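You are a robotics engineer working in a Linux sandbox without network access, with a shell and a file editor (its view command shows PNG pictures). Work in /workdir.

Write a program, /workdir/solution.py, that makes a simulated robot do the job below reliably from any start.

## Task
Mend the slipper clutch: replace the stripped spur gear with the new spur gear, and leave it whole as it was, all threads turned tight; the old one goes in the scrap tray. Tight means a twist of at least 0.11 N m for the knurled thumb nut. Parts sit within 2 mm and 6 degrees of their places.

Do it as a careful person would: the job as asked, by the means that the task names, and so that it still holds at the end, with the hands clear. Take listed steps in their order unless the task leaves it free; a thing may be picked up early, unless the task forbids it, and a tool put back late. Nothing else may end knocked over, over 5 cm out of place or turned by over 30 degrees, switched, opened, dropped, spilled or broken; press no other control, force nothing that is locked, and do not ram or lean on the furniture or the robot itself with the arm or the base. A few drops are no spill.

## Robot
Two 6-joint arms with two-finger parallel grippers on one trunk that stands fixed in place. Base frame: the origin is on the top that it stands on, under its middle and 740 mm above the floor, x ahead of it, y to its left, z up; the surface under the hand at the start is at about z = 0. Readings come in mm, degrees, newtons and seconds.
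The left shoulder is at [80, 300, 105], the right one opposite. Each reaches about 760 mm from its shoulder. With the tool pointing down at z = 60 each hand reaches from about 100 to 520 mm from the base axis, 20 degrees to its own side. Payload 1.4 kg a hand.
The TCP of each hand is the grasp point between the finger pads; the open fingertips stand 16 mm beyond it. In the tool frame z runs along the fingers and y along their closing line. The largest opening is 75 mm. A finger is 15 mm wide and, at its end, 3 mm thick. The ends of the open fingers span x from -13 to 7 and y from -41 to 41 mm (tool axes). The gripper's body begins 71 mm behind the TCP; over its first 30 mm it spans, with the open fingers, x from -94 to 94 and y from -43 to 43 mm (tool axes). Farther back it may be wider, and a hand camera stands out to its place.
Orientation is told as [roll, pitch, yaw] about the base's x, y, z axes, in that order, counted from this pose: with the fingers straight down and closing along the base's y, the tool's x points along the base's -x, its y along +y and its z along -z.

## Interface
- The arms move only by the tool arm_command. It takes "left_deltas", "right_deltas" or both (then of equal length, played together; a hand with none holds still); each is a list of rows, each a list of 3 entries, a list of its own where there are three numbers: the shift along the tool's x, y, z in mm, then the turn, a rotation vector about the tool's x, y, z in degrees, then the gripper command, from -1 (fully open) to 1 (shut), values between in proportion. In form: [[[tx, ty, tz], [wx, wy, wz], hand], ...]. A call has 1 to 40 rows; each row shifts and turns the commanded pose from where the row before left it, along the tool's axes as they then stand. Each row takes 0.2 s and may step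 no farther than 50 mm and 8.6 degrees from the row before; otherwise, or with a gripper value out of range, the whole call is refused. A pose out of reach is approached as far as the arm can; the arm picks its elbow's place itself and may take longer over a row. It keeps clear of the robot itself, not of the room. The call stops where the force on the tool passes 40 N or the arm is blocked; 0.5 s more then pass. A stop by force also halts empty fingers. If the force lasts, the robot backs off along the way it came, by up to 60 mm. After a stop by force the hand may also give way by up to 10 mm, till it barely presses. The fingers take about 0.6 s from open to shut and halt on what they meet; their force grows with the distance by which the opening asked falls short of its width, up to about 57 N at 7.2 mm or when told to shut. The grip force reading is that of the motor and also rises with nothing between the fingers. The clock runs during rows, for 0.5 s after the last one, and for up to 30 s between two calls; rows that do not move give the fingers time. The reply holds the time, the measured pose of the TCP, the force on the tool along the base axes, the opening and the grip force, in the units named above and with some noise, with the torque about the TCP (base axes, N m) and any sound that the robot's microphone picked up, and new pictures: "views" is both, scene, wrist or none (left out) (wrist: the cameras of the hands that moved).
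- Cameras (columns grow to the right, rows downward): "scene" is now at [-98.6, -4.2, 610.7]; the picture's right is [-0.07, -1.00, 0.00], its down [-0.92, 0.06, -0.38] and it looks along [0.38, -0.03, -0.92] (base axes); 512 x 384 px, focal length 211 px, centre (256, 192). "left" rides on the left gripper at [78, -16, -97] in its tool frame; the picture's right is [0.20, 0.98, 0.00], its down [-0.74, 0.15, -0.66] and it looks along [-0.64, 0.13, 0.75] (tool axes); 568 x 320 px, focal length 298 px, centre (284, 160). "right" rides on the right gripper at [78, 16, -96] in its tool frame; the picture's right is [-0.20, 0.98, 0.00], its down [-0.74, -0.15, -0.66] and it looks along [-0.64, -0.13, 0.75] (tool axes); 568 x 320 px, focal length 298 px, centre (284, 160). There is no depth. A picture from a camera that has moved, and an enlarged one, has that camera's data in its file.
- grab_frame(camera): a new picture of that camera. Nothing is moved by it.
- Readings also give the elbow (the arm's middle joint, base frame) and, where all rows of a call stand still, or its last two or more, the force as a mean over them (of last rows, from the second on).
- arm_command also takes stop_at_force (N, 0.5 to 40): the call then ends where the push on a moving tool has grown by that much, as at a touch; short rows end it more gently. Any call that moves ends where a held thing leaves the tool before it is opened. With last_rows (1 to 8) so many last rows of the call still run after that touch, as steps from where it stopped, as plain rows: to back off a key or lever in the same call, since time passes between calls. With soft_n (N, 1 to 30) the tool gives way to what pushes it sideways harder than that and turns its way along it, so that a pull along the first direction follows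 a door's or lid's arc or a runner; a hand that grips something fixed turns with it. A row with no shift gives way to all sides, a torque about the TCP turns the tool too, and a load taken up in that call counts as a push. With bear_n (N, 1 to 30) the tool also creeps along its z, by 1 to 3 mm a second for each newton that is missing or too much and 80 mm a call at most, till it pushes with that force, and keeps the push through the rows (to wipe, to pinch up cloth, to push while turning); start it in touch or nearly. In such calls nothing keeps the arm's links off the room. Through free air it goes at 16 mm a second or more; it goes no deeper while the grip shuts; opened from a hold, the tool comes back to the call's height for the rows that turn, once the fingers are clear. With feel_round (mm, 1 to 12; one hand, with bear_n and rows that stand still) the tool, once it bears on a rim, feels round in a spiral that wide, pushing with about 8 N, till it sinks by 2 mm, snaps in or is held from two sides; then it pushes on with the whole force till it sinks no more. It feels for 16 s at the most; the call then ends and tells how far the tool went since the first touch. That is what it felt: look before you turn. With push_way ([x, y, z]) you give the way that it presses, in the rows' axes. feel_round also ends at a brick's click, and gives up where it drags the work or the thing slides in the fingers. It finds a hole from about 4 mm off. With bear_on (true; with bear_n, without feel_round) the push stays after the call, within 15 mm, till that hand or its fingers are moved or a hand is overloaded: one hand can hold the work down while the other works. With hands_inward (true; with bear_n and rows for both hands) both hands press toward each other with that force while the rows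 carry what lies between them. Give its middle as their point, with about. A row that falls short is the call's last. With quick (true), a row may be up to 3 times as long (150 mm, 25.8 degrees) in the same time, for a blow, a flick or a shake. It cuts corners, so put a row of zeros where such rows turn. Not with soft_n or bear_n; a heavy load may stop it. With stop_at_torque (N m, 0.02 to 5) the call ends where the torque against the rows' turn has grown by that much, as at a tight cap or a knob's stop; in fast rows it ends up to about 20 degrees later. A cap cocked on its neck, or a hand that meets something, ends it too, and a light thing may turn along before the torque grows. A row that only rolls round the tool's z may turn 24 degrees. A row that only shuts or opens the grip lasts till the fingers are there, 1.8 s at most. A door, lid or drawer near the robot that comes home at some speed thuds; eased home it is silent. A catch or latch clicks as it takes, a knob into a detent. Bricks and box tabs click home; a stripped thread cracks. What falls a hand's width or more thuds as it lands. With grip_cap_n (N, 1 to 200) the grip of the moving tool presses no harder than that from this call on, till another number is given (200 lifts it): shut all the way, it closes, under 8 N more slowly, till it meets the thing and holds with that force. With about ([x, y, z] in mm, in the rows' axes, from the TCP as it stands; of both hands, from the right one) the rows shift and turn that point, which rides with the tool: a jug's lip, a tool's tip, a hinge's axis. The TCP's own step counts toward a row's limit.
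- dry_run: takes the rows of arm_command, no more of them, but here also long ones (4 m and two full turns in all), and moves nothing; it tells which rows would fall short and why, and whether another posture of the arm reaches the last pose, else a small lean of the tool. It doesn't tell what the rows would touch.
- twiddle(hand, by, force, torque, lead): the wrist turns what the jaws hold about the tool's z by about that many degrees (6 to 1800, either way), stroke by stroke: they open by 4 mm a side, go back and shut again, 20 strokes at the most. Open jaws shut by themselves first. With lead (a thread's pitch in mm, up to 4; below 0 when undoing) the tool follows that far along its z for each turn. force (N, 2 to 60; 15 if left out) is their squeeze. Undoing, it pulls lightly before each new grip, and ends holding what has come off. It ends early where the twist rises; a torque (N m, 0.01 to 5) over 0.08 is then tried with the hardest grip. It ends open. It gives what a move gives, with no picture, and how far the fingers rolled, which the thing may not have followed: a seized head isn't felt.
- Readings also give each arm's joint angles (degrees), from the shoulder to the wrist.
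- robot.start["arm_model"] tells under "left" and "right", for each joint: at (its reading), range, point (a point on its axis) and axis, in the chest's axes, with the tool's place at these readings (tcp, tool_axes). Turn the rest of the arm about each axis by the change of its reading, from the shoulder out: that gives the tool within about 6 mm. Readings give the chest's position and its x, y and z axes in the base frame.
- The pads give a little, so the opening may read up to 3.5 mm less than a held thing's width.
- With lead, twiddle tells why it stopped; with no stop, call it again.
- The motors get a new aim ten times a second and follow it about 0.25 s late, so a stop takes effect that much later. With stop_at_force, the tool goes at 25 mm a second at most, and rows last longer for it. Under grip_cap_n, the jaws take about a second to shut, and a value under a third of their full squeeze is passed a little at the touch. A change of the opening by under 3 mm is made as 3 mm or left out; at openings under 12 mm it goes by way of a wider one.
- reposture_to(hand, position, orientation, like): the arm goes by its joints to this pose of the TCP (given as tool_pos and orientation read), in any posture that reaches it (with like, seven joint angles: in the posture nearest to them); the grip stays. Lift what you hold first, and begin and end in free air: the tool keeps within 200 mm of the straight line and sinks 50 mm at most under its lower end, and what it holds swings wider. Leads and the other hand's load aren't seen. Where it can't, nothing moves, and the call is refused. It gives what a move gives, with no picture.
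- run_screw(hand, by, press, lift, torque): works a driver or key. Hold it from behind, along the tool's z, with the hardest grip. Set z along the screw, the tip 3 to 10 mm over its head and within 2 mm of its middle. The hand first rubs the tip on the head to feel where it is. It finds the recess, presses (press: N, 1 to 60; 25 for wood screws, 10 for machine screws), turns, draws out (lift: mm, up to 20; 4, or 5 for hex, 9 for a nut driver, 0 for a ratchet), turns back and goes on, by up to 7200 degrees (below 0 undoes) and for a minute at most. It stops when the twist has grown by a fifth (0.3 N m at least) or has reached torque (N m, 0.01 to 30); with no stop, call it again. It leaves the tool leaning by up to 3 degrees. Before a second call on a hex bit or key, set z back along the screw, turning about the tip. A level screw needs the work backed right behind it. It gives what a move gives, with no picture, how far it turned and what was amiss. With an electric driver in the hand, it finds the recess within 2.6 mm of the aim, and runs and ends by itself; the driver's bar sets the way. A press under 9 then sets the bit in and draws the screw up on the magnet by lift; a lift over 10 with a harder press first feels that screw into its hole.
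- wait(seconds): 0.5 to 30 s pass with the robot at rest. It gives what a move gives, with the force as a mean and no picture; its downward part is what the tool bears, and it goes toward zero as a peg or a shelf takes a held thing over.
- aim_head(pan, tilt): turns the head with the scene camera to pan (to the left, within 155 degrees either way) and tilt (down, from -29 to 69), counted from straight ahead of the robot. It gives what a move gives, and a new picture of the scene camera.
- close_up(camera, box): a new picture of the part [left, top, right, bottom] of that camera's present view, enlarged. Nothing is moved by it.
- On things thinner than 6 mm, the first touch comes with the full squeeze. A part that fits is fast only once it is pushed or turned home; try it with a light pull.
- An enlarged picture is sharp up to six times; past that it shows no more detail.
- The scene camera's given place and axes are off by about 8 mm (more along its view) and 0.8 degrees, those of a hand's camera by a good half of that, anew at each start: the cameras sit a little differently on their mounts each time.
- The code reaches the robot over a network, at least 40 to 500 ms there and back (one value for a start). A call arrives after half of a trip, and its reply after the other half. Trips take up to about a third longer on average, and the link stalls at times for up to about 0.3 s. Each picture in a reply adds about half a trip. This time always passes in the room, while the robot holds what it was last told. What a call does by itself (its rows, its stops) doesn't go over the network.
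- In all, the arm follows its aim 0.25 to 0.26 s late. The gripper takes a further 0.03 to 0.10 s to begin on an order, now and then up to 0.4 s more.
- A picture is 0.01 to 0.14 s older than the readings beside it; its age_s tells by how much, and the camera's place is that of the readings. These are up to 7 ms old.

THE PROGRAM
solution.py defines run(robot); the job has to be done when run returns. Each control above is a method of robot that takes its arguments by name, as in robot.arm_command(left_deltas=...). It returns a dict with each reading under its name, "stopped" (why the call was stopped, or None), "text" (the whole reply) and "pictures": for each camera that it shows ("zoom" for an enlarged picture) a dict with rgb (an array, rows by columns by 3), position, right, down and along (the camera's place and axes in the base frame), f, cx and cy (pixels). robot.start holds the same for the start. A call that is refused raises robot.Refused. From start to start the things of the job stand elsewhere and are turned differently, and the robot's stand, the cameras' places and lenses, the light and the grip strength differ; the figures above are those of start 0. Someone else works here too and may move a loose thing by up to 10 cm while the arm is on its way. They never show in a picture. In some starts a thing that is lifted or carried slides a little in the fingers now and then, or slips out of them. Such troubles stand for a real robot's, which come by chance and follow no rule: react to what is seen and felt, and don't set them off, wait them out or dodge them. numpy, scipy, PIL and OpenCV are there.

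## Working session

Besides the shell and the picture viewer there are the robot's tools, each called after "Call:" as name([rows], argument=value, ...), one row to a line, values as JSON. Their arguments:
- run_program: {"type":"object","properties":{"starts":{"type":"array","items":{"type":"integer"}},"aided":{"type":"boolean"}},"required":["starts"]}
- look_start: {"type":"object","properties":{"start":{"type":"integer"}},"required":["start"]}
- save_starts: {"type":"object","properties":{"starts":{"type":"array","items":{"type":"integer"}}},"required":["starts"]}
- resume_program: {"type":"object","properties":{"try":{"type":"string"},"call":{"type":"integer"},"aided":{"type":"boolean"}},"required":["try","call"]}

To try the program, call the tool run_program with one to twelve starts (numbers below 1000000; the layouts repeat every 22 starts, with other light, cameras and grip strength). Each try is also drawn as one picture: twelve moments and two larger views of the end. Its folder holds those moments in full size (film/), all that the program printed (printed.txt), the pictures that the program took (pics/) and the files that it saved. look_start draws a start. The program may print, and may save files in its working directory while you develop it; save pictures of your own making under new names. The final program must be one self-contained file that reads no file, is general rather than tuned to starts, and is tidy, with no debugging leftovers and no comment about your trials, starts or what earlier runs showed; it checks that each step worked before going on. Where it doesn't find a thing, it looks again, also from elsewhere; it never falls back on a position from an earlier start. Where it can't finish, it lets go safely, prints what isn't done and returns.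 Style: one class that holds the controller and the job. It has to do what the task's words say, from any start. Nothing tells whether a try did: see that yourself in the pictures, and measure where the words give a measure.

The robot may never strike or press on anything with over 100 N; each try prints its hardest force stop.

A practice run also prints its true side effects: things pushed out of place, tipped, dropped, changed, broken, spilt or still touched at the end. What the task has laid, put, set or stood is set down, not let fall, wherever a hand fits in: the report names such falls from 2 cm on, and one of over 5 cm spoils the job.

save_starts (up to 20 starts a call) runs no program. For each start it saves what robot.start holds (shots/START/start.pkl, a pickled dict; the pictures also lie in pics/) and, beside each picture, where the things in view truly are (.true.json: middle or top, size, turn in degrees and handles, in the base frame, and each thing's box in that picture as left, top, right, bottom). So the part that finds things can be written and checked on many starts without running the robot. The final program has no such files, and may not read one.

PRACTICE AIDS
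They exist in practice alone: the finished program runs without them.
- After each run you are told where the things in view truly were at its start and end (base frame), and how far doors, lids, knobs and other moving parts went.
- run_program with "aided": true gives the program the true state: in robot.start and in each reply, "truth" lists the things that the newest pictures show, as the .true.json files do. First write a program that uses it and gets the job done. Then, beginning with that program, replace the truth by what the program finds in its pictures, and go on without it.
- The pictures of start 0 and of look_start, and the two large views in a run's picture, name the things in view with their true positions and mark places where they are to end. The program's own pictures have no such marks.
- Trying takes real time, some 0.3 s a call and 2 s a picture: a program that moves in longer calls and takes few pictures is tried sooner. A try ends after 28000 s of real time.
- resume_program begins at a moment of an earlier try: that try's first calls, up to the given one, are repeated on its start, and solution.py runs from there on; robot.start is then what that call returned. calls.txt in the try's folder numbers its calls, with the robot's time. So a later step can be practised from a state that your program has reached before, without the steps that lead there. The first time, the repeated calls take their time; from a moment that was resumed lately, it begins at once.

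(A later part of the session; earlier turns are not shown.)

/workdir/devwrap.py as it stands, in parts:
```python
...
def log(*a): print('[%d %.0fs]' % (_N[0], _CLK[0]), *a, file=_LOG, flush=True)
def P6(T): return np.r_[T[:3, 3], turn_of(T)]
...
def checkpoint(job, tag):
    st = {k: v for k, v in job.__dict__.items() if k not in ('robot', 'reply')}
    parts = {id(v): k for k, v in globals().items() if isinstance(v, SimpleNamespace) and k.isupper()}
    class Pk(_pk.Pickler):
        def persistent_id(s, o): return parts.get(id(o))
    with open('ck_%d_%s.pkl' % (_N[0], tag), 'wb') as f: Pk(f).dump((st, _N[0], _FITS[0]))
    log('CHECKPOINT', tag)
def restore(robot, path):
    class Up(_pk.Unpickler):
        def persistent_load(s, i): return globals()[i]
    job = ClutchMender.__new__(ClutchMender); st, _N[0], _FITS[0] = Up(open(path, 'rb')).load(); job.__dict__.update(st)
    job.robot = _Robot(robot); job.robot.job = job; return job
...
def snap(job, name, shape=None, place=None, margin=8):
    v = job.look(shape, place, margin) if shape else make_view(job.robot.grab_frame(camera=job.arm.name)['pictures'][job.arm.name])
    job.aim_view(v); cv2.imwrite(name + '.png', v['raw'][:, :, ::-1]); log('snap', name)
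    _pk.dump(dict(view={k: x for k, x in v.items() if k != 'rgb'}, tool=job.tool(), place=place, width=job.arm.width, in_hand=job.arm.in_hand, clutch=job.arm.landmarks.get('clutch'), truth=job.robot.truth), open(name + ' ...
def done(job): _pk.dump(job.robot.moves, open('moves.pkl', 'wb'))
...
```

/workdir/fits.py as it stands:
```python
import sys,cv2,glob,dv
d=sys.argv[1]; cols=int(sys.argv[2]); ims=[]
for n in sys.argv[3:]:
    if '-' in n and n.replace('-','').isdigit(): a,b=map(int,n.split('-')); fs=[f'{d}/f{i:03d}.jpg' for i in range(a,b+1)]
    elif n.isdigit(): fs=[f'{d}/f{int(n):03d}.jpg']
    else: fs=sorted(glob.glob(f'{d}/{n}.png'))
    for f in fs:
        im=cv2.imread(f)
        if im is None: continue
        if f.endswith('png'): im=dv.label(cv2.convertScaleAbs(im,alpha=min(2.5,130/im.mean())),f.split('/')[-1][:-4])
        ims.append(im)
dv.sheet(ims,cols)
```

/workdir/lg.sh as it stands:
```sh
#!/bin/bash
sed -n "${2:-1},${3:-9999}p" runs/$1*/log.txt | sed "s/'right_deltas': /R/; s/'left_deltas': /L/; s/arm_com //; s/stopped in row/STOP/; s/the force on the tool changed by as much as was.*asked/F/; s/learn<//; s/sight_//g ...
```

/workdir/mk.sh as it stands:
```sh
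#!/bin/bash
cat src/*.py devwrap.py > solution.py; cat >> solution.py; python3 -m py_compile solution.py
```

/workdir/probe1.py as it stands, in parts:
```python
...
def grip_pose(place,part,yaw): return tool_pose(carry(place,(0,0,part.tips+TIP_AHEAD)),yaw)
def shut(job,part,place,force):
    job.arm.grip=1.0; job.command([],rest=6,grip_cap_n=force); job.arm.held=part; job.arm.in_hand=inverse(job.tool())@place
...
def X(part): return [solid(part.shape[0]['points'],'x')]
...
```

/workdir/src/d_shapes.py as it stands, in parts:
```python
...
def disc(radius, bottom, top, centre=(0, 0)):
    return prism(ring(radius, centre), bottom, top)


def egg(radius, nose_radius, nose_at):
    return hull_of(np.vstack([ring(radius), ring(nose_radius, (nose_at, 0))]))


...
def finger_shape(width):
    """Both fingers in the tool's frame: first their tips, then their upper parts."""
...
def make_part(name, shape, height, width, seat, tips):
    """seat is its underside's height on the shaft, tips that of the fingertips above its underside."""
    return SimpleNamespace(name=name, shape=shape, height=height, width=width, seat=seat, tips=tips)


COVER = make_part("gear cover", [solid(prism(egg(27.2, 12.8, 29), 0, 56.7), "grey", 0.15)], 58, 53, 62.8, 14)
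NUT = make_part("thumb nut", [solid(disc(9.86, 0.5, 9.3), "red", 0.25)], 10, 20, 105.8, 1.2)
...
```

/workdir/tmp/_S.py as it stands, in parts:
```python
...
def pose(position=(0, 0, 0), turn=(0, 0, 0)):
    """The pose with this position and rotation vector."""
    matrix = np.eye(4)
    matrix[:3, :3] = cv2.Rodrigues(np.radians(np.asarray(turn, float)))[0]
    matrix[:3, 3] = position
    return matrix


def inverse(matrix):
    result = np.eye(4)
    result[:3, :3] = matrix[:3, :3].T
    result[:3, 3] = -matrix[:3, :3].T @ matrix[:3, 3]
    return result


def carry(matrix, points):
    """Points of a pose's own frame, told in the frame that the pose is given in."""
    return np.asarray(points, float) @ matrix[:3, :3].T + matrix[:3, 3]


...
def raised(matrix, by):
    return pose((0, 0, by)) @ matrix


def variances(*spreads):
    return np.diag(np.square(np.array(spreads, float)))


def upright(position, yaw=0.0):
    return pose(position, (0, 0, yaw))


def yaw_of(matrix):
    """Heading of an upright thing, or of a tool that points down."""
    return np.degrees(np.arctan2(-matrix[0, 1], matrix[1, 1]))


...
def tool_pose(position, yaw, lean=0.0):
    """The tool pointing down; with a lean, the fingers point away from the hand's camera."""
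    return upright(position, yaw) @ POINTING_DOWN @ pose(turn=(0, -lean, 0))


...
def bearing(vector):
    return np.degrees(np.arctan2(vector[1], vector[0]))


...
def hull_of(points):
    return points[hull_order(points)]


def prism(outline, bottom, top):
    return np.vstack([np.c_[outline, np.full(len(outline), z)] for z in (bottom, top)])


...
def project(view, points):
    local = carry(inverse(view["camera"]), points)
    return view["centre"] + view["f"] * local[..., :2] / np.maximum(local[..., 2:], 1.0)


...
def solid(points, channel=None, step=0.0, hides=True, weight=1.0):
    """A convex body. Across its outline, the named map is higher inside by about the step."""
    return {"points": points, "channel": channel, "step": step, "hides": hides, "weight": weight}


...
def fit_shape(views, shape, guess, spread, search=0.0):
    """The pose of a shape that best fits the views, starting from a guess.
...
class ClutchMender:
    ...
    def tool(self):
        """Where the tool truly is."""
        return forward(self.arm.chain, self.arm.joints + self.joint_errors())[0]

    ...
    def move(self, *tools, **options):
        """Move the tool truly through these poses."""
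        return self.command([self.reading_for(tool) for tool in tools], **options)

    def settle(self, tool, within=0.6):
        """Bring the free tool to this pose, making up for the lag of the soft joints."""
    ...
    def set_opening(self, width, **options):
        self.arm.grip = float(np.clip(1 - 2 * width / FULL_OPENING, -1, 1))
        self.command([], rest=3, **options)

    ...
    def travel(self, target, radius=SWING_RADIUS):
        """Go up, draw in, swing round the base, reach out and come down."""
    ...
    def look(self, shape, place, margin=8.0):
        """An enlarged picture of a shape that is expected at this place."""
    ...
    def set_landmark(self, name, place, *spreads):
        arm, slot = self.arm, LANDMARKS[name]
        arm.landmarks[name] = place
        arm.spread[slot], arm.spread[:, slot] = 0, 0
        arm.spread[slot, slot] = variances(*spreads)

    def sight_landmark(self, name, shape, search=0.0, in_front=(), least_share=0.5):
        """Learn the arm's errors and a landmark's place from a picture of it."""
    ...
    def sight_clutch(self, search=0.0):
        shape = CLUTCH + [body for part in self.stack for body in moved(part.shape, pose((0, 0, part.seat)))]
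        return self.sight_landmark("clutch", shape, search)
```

View /workdir/tmp/a.png

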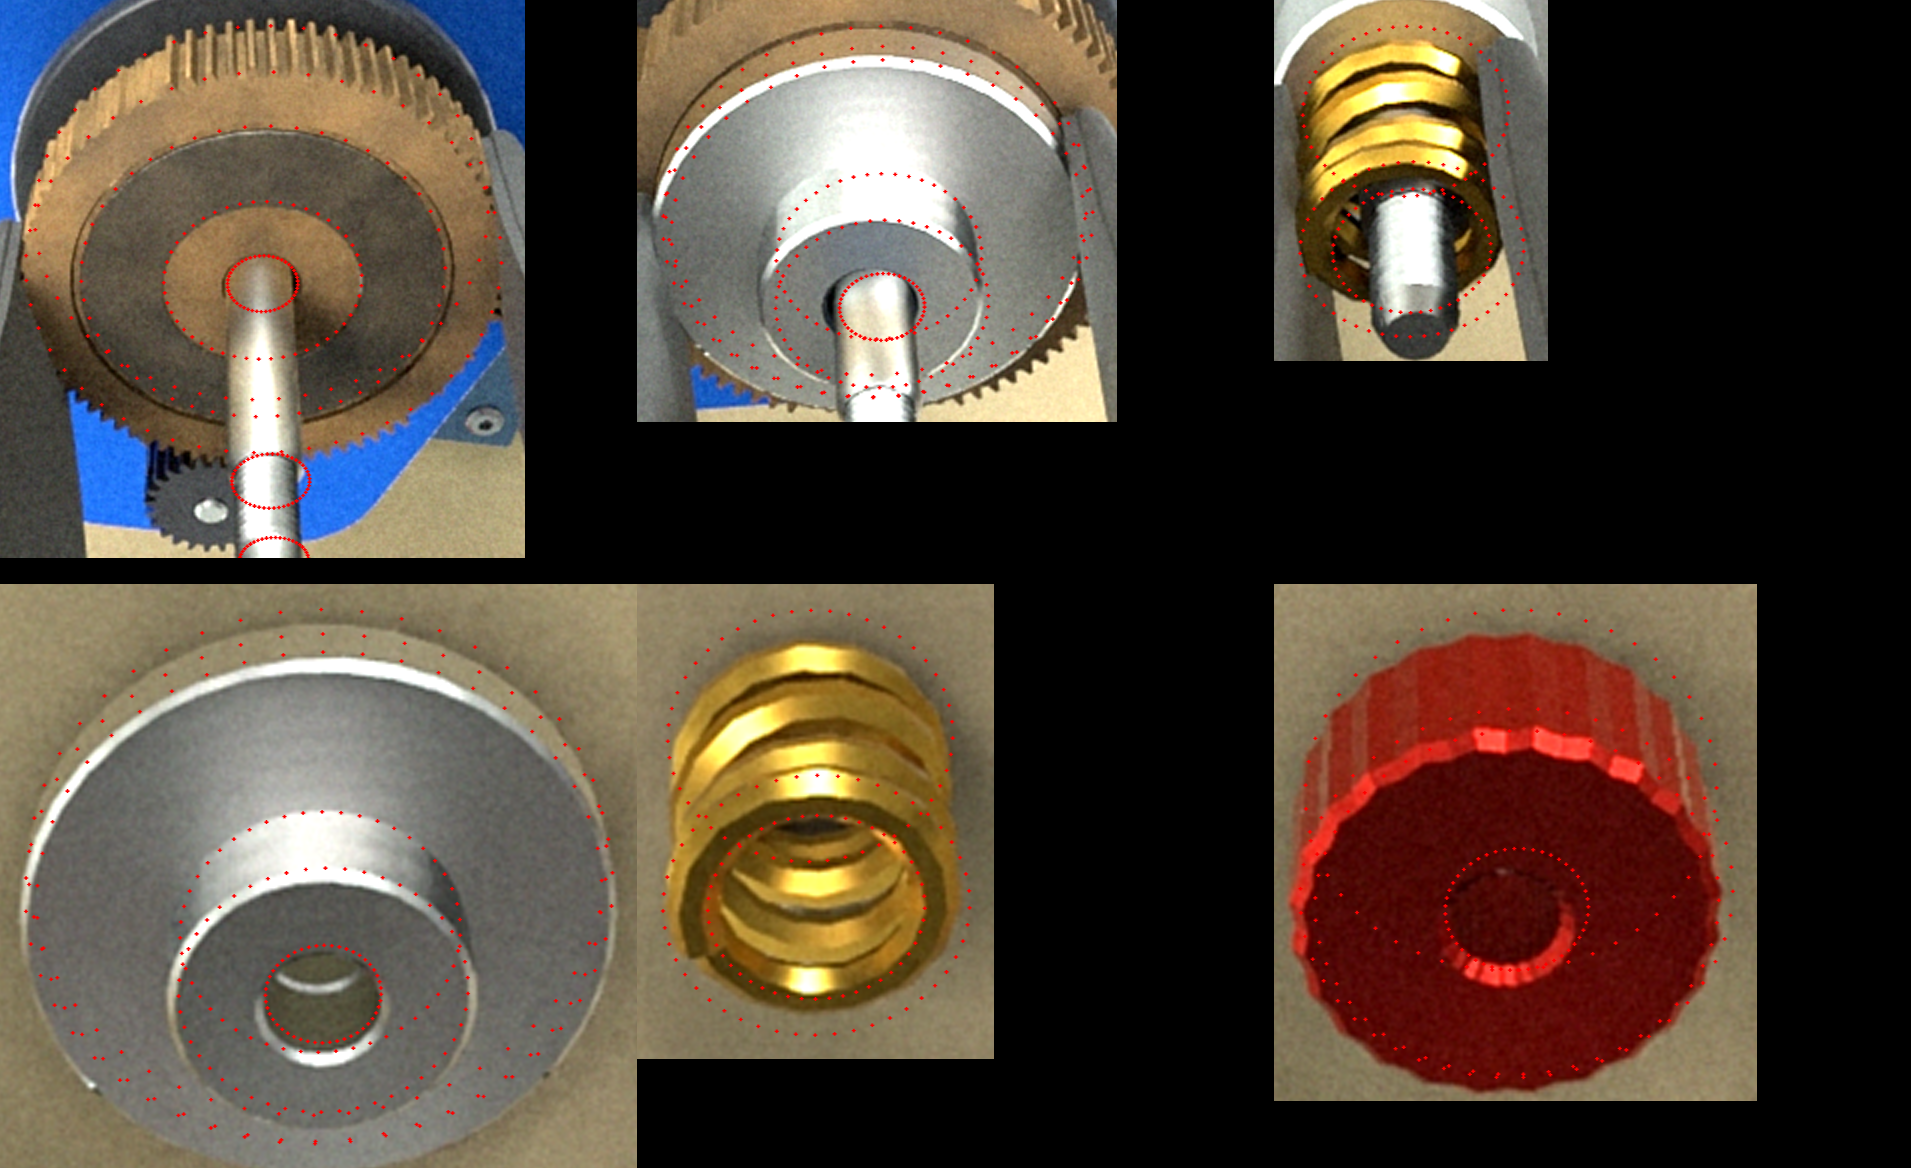

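```bash
cd /workdir; python3 - <<'EOF'
s=open('src/d_shapes.py').read()
i=s.index('COVER = make_part')
s=s[:i]+'''def gear_shape(pad_step):
    """A spur gear is known by the friction pad on its face, for its teeth blur its outline."""
    return [solid(disc(21.5, 0, 8)), solid(disc(16.5, 8, 8), "blue", pad_step, hides=False),
            solid(disc(9, 8, 8), "blue", -pad_step, hides=False)]


COVER = make_part("gear cover", [solid(prism(egg(27.2, 12.8, 29), 0, 56.7), "grey", 0.15)], 58, 53, 62.8, 14)
NUT = make_part("thumb nut", [solid(disc(9.86, 0.5, 9.3), "red", 0.25)], 10, 20, 105.8, 1.5)
SPRING = make_part("spring", [solid(disc(6.2, 0.9, 13.1), "blue", -0.25)], 14, 13, 92, 2.5)
PLATE = make_part("slipper plate", [solid(disc(17, 0, 3)), solid(disc(17, 3.1, 3.2), "blue", 0.1),
                                    solid(disc(8.4, 5, 12))], 12, 16.5, 80, 6.5)
OLD_GEAR = make_part("stripped gear", gear_shape(0.15), 8, 43, 72, 1.5)
NEW_GEAR = make_part("new gear", gear_shape(-0.15), 8, 43, 72, 1.5)
'''
open('src/d_shapes.py','w').write(s)
EOF
cat >> probe1.py <<'EOF'
def inhand(job):
    arm=job.arm; v=job.look(X(arm.held),job.tool()@arm.in_hand,6); v['camera']=arm.mount; v['hidden']=[hull_of(project(v,b['points'])) for b in finger_shape(arm.width)]
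    p,sh,_=fit_shape([v],arm.held.shape,arm.in_hand,variances(1,1,1,2,2,.01 if arm.held is not COVER else 2),2); arm.in_hand=p; log('INHAND',P6(p@upright((0,0,0),0))[:3],'axis',p[:3,2])
def fetch(job,part,S,yaw,force=20):
    arm=job.arm; job.set_opening(min(75,part.width+16)); job.travel(raised(grip_pose(S,part,yaw),part.height+25))
    job.set_landmark('thing',S,5,5,.1,.1,.1,5 if part is COVER else .01); G=lambda:arm.landmarks['thing']; job.sight_landmark('thing',part.shape,8)
    if part is COVER: yaw=yaw_of(G())
    job.move(raised(grip_pose(G(),part,yaw),4)); job.sight_landmark('thing',part.shape,2)
    t=grip_pose(G(),part,yaw); job.move(t); job.settle(t); shut(job,part,G(),force); job.move(raised(t,20),pace=6); inhand(job)
def over(job,z,y,dx=0,dy=0):
    arm=job.arm; P=upright(carry(arm.landmarks['clutch'],(0,0,z)),y)@pose((dx,dy,0))@upright((0,0,0),yaw_of(job.tool()@arm.in_hand)-yaw_of(job.tool())); return P@inverse(arm.in_hand)
def where(job): return P6(inverse(job.arm.landmarks['clutch'])@job.tool()@job.arm.in_hand)
EOF
(cat probe1.py; cat <<'EOF'
def run(robot):
    job=restore(robot,'/workdir/runs/013_start1/ck_207_apart.pkl'); arm=job.arm; C=lambda z=0:raised(arm.landmarks['clutch'],z)
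    job.robot.wait(seconds=.5); arm.aim=arm.read; b=bearing(C()[:2,3]-arm.base)
    job.move(raised(job.tool(),10)); job.move(tool_pose(job.tool()[:3,3],20))
    job.set_landmark('thing',upright((55,-106,20),0),10,10,.3,.2,.2,.01); job.sight_landmark('thing',NEW_GEAR.shape,15); job.parked['gear']=upright(arm.landmarks['thing'][:3,3],0)
    for part,tag,y0,y in ((NEW_GEAR,'gear',20,yaw_of(C())+15),(PLATE,'plate',0,b),(SPRING,'spring',-22,b),(NUT,'nut',5,b+100)):
        fetch(job,part,job.parked[tag],y0); job.travel(over(job,122,y)); job.sight_clutch(3); inhand(job); job.move(over(job,117,y)); job.settle(over(job,117,y))
        if part is NUT: break
        job.move(over(job,106,y),pace=2,stop_at_force=6); log('ENTER',where(job))
        job.move(over(job,part.seat-3,y),pace=4,stop_at_force=6); log('SEAT',where(job))
        job.set_opening(part.width+11); arm.held=None; job.stack.append(part); job.move(raised(job.tool(),15)); job.sight_clutch(0)
    checkpoint(job,'nutover')
    job.move(over(job,106,y),pace=2,stop_at_force=4); log('NUT ON',where(job)); z=where(job)[2]; snap(job,'nut0',X(NUT),job.tool()@arm.in_hand,12)
    job.move(*[over(job,z-1-a/360*.8,y-a) for a in np.arange(8,201,8)]); log('after stroke',where(job)); z1=job.tool()[2,3]
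    job.move(over(job,z+5,y-200)); log('PULL',job.tool()[2,3]-z1); snap(job,'nut1',X(NUT),job.tool()@arm.in_hand,12); job.move(over(job,z-.4,y-200))
    checkpoint(job,'nutstarted'); done(job)
EOF
) | ./mk.sh
```

```text
(no output)
```

Call:
resume_program(try="runs/013_start1", call=207, aided=true)

```text
start 1: the program ran to its end; ended at 466 s after 100 calls; force stops 0; side effects: sl nut is still touched; picture: runs/015_start1/film.png
truly, at the start (base frame, mm): new spur gear middle [60.0, -106.0, 24.0], turned -39.0 degrees; gear cover middle [320.0, -136.0, 92.0], turned -45.0 degrees; scrap tray top [467.0, -311.0, 4.0], turned -45.0 degrees; scrap tray middle [467.0, -311.0, 13.0], turned -45.0 degrees; leaflet middle [509.0, 35.0, 133.0], turned -48.0 degrees; peg block middle [101.0, -139.0, 13.0], turned -39.0 degrees
truly, at the end (base frame, mm): new spur gear middle [315.0, -131.0, 76.0], turned -89.0 degrees; slipper plate middle [314.0, -131.0, 86.0], turned -45.0 degrees; slipper spring middle [314.0, -130.0, 99.0], turned -45.0 degrees; knurled thumb nut middle [315.0, -131.0, 115.0], turned 142.0 degrees; gear cover middle [359.0, -392.0, 29.0], turned -18.0 degrees; stripped spur gear middle [463.0, -302.0, 8.0], turned -21.0 degrees; scrap tray top [467.0, -305.0, 4.0], turned -45.0 degrees; peg block middle [101.0, -139.0, 13.0], turned -39.0 degrees; leaflet middle [509.0, 35.0, 133.0], turned -48.0 degrees; scrap tray middle [467.0, -305.0, 13.0], turned -45.0 degrees
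```

```bash
cd /workdir; W=150 ./lg.sh 015 | grep -vE '\{R[0-9]+\} '; W=150 ./lg.sh 015 | tail -12; python3 fits.py runs/015_start1 4 28-50 'nut*'; python3 -c "
import cv2; a=cv2.imread('tmp/a.png'); cv2.imwrite('tmp/a.png',cv2.resize(a,None,fx=.75,fy=.75,interpolation=cv2.INTER_AREA))"
```

```text
[208 345s] wait {'seconds': 0.5} [50.5, -99.5, 96.4] [2.6, -1.6, 90.2] F [-0.1, 0.7, 0.8] T [-0.03, 0.03, 0.0] w 60.3 0.1  
[211 348s] f021 landmark<run share 1.00 moved [-1.67 -1.41  0.07 -0.01  0.01  0.07]
[214 352s] f022 landmark<fetch share 0.95 moved [-0.31 -0.1   0.32  0.03 -0.02  0.02]
[216 353s] f023 landmark<fetch share 0.80 moved [-0.26 -0.02  0.02 -0.   -0.08 -0.07]
[222 360s] {R6, 'grip_cap_n': 20} [49.0, -99.6, 37.8] [2.6, 1.5, 20.4] F [0.2, 0.3, -0.2] T [0.01, 0.01, 0.0] w 42.0 16.9  
[224 362s] f024 inhand<fetch<run share 0.94 moved [-0.12  0.18  0.46 -0.78 -0.36  0.  ]
[224 362s] INHAND [ 0.53 -0.02 16.41] axis [ 0.    0.01 -1.  ]
[226 366s] f025 landmark<clutch share 0.84 moved [-0.65  1.01 -0.54  0.12 -0.01  0.23]
[227 366s] f026 inhand<run<<module> share 0.90 moved [-0.03  0.    0.06  0.1  -0.08 -0.  ]
[227 366s] INHAND [ 0.54  0.   16.35] axis [ 0.01  0.01 -1.  ]
[233 372s] {R7, 'stop_at_force': 6} [311.5, -124.0, 120.5] [3.4, 1.1, -29.6] F [3.3, -0.7, 0.9] T [-0.02, 0.04, 0.03] w 42.0 16.3  
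[233 372s] ENTER [ -2.12  -0.25 104.23  -0.01  -0.4   -5.17]
[234 374s] {R10, 'stop_at_force': 6} [311.7, -125.2, 119.5] [3.2, 0.9, -29.6] F [-1.2, -1.1, -0.1] T [-0.01, 0.01, 0.01] w 42.0 16.4 STOP 2 (right han
[234 374s] SEAT [ -1.06  -1.01 103.27  -0.14  -0.65  -5.16]
[237 376s] f027 landmark<clutch share 0.81 moved [ 0.95 -0.73  0.13 -0.04 -0.14 -0.14]
[240 382s] f028 landmark<fetch share 0.94 moved [-0.26 -0.35  1.2   0.28 -0.06 -0.03]
[242 383s] f029 landmark<fetch share 0.96 moved [-0.32  0.32  1.15  0.09 -0.07 -0.03]
[246 389s] {R6, 'grip_cap_n': 20} [322.5, -291.3, 22.7] [2.5, -1.9, 0.0] F [-0.6, 0.3, 0.5] T [0.04, 0.01, -0.02] w 16.1 17.7  
[248 390s] f030 inhand<fetch<run share 0.81 moved [-0.35 -0.04  0.57 -0.25 -0.24 -0.  ]
[248 390s] INHAND [ 0.89 -0.06 22.16] axis [-0.    0.01 -1.  ]
[250 394s] f031 landmark<clutch share 0.98 moved [-0.78 -0.1  -0.47 -0.04  0.18  0.02]
[251 394s] f032 inhand<run<<module> share 0.69 moved [ 0.15  0.21 -0.44  0.01 -0.34 -0.  ]
[251 394s] INHAND [ 0.64 -0.21 22.61] axis [-0.    0.01 -1.  ]
[255 399s] {R6, 'stop_at_force': 6} [312.0, -124.8, 126.8] [3.4, -1.8, 33.9] F [2.6, 0.9, 1.8] T [-0.01, 0.02, -0.01] w 16.1 17.7  
[255 399s] ENTER [ -0.63   0.06 105.97   0.07   0.2    0.89]
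[256 401s] {R8, 'stop_at_force': 6} [311.9, -124.9, 102.5] [3.2, -2.1, 33.6] F [-2.3, -1.8, 0.2] T [-0.03, 0.0, 0.02] w 16.1 17.2 STOP 8 (right hand):
[256 401s] SEAT [-0.52  0.09 81.64  0.34 -0.07  0.59]
[259 404s] f033 landmark<clutch share 0.76 moved [-0.08 -0.19 -0.1  -0.03  0.07 -0.06]
[262 410s] f034 landmark<fetch share 0.66 moved [ 0.23 -0.99 -0.22  0.01  0.   -0.01]
[264 411s] f035 landmark<fetch share 0.55 moved [ 0.02  0.89  0.07  0.1  -0.01  0.  ]
[270 418s] {R6, 'grip_cap_n': 20} [239.9, -367.3, 16.0] [2.4, -1.7, -22.3] F [0.7, -0.5, -0.3] T [0.02, 0.0, -0.01] w 11.4 22.9  
[272 419s] f036 inhand<fetch<run share 0.44 moved [ 0.12 -0.01  0.06 -0.2   0.23  0.  ]
[272 419s] INHAND [ 0.06 -0.16 17.42] axis [-0. -0. -1.]
[274 424s] f037 landmark<clutch share 0.80 moved [-0.75  0.12 -0.04  0.01  0.04  0.12]
[275 424s] f038 inhand<run<<module> share 0.32 moved [ 0.28 -0.12 -0.19  0.5   0.69  0.  ]
[275 424s] INHAND [ 0.08 -0.36 17.6 ] axis [ 0.   -0.02 -1.  ]
[280 430s] {R6, 'stop_at_force': 6} [311.4, -123.4, 122.0] [1.5, -1.1, 34.0] F [0.5, 0.6, 1.0] T [-0.04, -0.01, 0.04] w 11.4 23.0  
[280 430s] ENTER [ -0.42   0.64 106.46  -0.34   0.11   0.29]
[281 432s] {R5, 'stop_at_force': 6} [311.9, -124.5, 106.9] [1.6, -1.2, 34.1] F [0.7, 0.0, 0.3] T [-0.05, 0.04, 0.03] w 11.4 23.1 STOP 5 (right hand): 
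[281 432s] SEAT [ 0.66  0.27 91.35 -0.24  0.2   0.39]
[284 434s] f039 landmark<clutch share 0.76 moved [ 0.26 -0.53  0.21 -0.08  0.04 -0.06]
[287 439s] f040 landmark<fetch share 0.97 moved [-0.17 -0.97 -0.17 -0.   -0.   -0.05]
[289 440s] f041 landmark<fetch share 0.84 moved [-0.11 -0.43  0.11  0.06 -0.01 -0.05]
[295 447s] {R6, 'grip_cap_n': 20} [252.7, -281.8, 15.5] [1.8, -1.9, 5.1] F [-1.0, -0.1, 0.4] T [-0.01, -0.02, 0.01] w 18.9 17.0  
[297 449s] f042 inhand<fetch<run share 0.99 moved [-1.25 -3.2   0.37  0.56 -0.05  0.  ]
[297 449s] INHAND [ 0.65  0.11 16.66] axis [-0.01 -0.02 -1.  ]
[299 455s] f043 landmark<clutch share 0.68 moved [ 1.08  0.3  -0.48 -0.04 -0.12 -0.13]
[300 455s] f044 inhand<run<<module> share 0.99 moved [-0.04  0.    0.08 -0.1   0.34  0.  ]
[300 455s] INHAND [ 0.72  0.07 16.58] axis [-0.01 -0.02 -1.  ]
[301 456s] CHECKPOINT nutover
[302 458s] {R6, 'stop_at_force': 4} [310.9, -124.6, 125.3] [-2.8, -3.4, 133.7] F [-0.7, -0.5, -0.4] T [-0.17, 0.07, -0.01] w 18.9 17.2 STOP 5 (right h
[302 458s] NUT ON [  -0.13    0.1   111.3    -0.43    0.16 -160.48]
[303 458s] snap nut0
[304 464s] after stroke [ -1.27  -0.06 110.64   0.33   0.14  -0.45]
[305 465s] PULL 1.3085141135297818
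[306 465s] snap nut1
[307 466s] CHECKPOINT nutstarted
[301 456s] {R1} [311.0, -124.2, 131.1] [-2.7, -3.4, 133.6] F [0.4, 0.2, 1.0] T [-0.03, 0.02, -0.01] w 18.9 16.5  
[301 456s] CHECKPOINT nutover
[302 458s] {R6, 'stop_at_force': 4} [310.9, -124.6, 125.3] [-2.8, -3.4, 133.7] F [-0.7, -0.5, -0.4] T [-0.17, 0.07, -0.01] w 18.9 17.2 STOP 5 (right h
[302 458s] NUT ON [  -0.13    0.1   111.3    -0.43    0.16 -160.48]
[303 458s] snap nut0
[304 464s] {R25} [312.9, -125.8, 128.0] [0.7, 2.0, -66.4] F [1.4, 0.4, 4.3] T [-0.09, 0.02, 0.01] w 18.9 16.7  
[304 464s] after stroke [ -1.27  -0.06 110.64   0.33   0.14  -0.45]
[305 465s] {R1} [312.9, -126.1, 129.2] [0.0, 1.8, -66.4] F [-5.0, -0.9, -13.2] T [0.19, -0.06, -0.02] w 18.9 17.0  
[305 465s] PULL 1.3085141135297818
[306 465s] snap nut1
[307 466s] {R1} [312.6, -125.4, 128.2] [0.4, 1.8, -66.4] F [2.7, 0.7, 4.2] T [-0.08, 0.06, 0.01] w 18.9 17.1  
[307 466s] CHECKPOINT nutstarted[ WARN:0@0.066] global loadsave.cpp:275 findDecoder imread_('runs/015_start1/f045.jpg'): can't open/read file: check file path/integrity
[ WARN:0@0.066] global loadsave.cpp:275 findDecoder imread_('runs/015_start1/f046.jpg'): can't open/read file: check file path/integrity
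[ WARN:0@0.066] global loadsave.cpp:275 findDecoder imread_('runs/015_start1/f047.jpg'): can't open/read file: check file path/integrity
[ WARN:0@0.066] global loadsave.cpp:275 findDecoder imread_('runs/015_start1/f048.jpg'): can't open/read file: check file path/integrity
[ WARN:0@0.066] global loadsave.cpp:275 findDecoder imread_('runs/015_start1/f049.jpg'): can't open/read file: check file path/integrity
[ WARN:0@0.066] global loadsave.cpp:275 findDecoder imread_('runs/015_start1/f050.jpg'): can't open/read file: check file path/integrity
```

View /workdir/tmp/a.png

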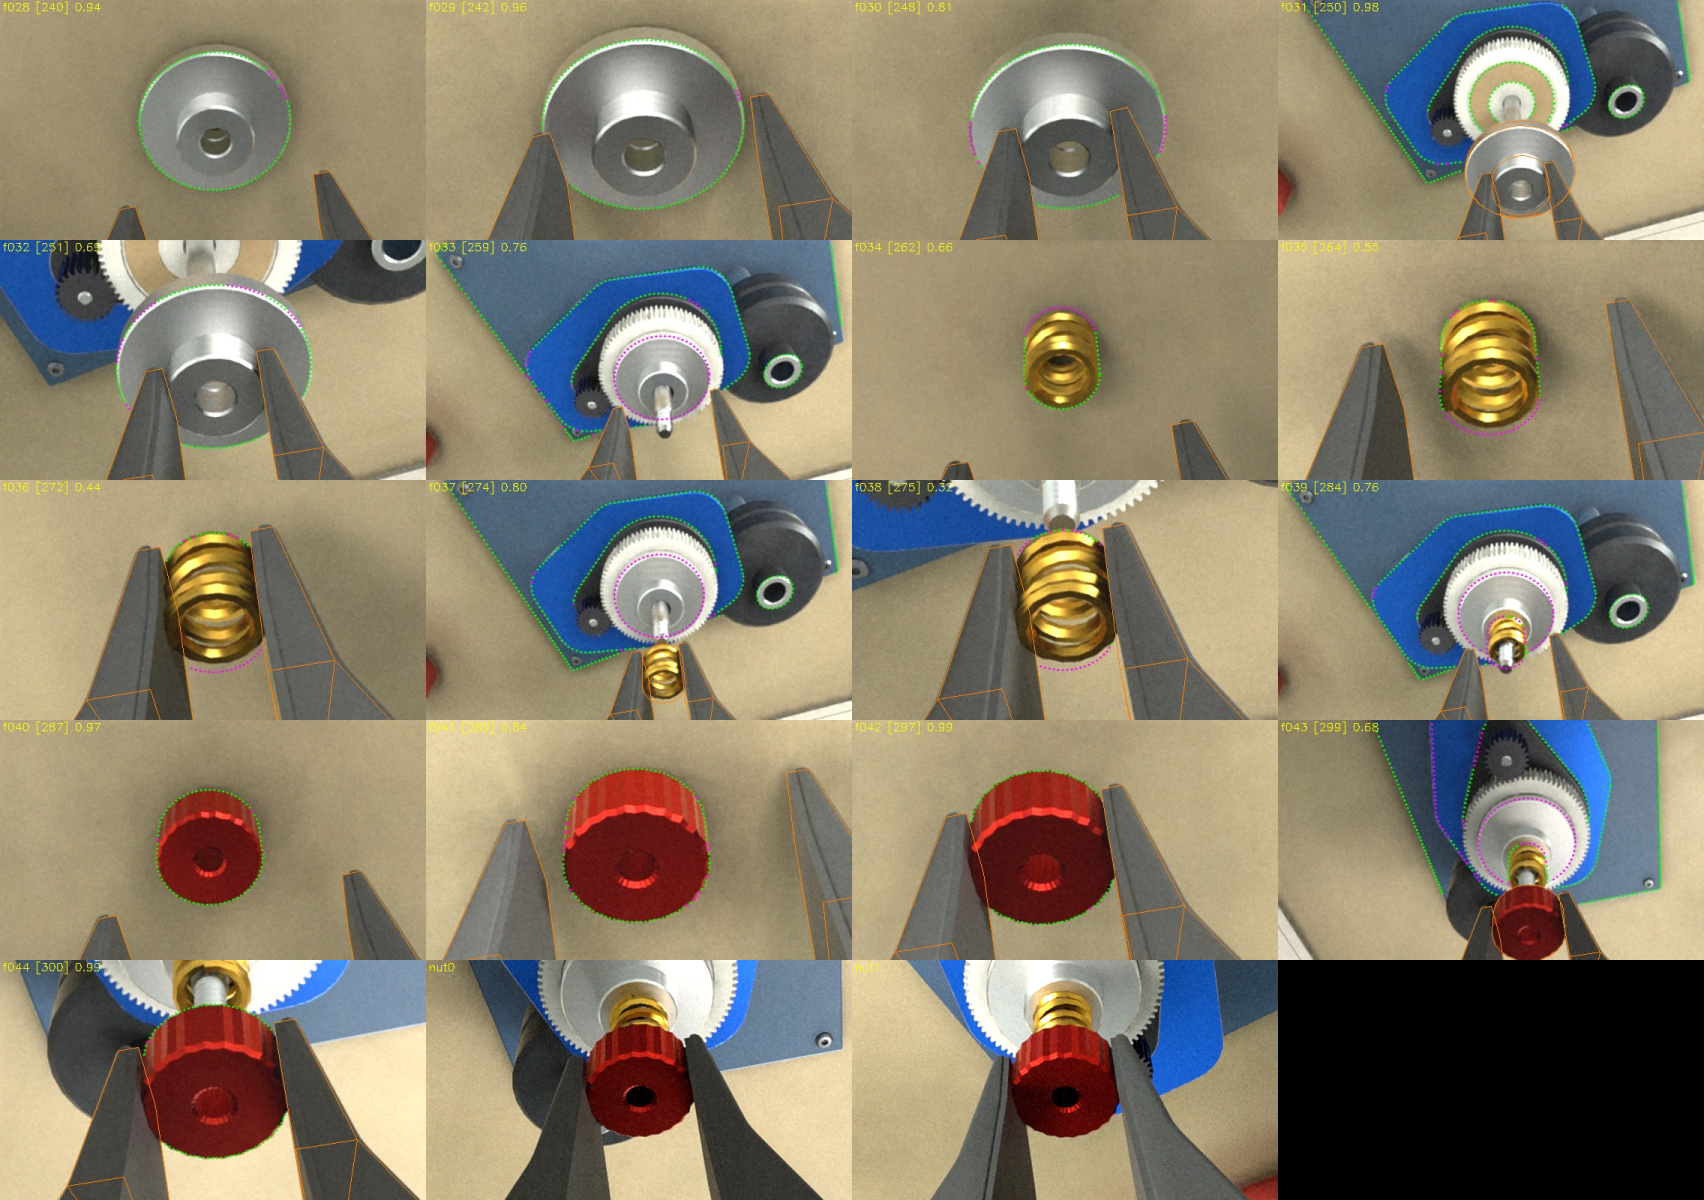

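```bash
cd /workdir && ls && cat mk.sh lg.sh && wc -l src/*.py devwrap.py probe1.py
```

```text
__pycache__
ba.py
devwrap.py
dv.py
fits.py
kin.py
lay.py
lg.sh
lib0.py
mk.sh
pics
probe1.py
runs
shots
show.py
solution.py
src
start0
t1.py
t10.py
t11.py
t12.py
t13.py
t2.py
t3.py
t4.py
t5.py
t6.py
t7.py
t8.py
t9.py
tmp
#!/bin/bash
cat src/*.py devwrap.py > solution.py; cat >> solution.py; python3 -m py_compile solution.py
#!/bin/bash
sed -n "${2:-1},${3:-9999}p" runs/$1*/log.txt | sed "s/'right_deltas': /R/; s/'left_deltas': /L/; s/arm_com //; s/stopped in row/STOP/; s/the force on the tool changed by as much as was.*asked/F/; s/learn<//; s/sight_//g" | cut -c1-${W:-190}
  127 src/a_geo.py
   45 src/b_arm.py
  185 src/c_vis.py
   58 src/d_shapes.py
  252 src/e_ctl.py
   67 devwrap.py
   46 probe1.py
  780 total
```

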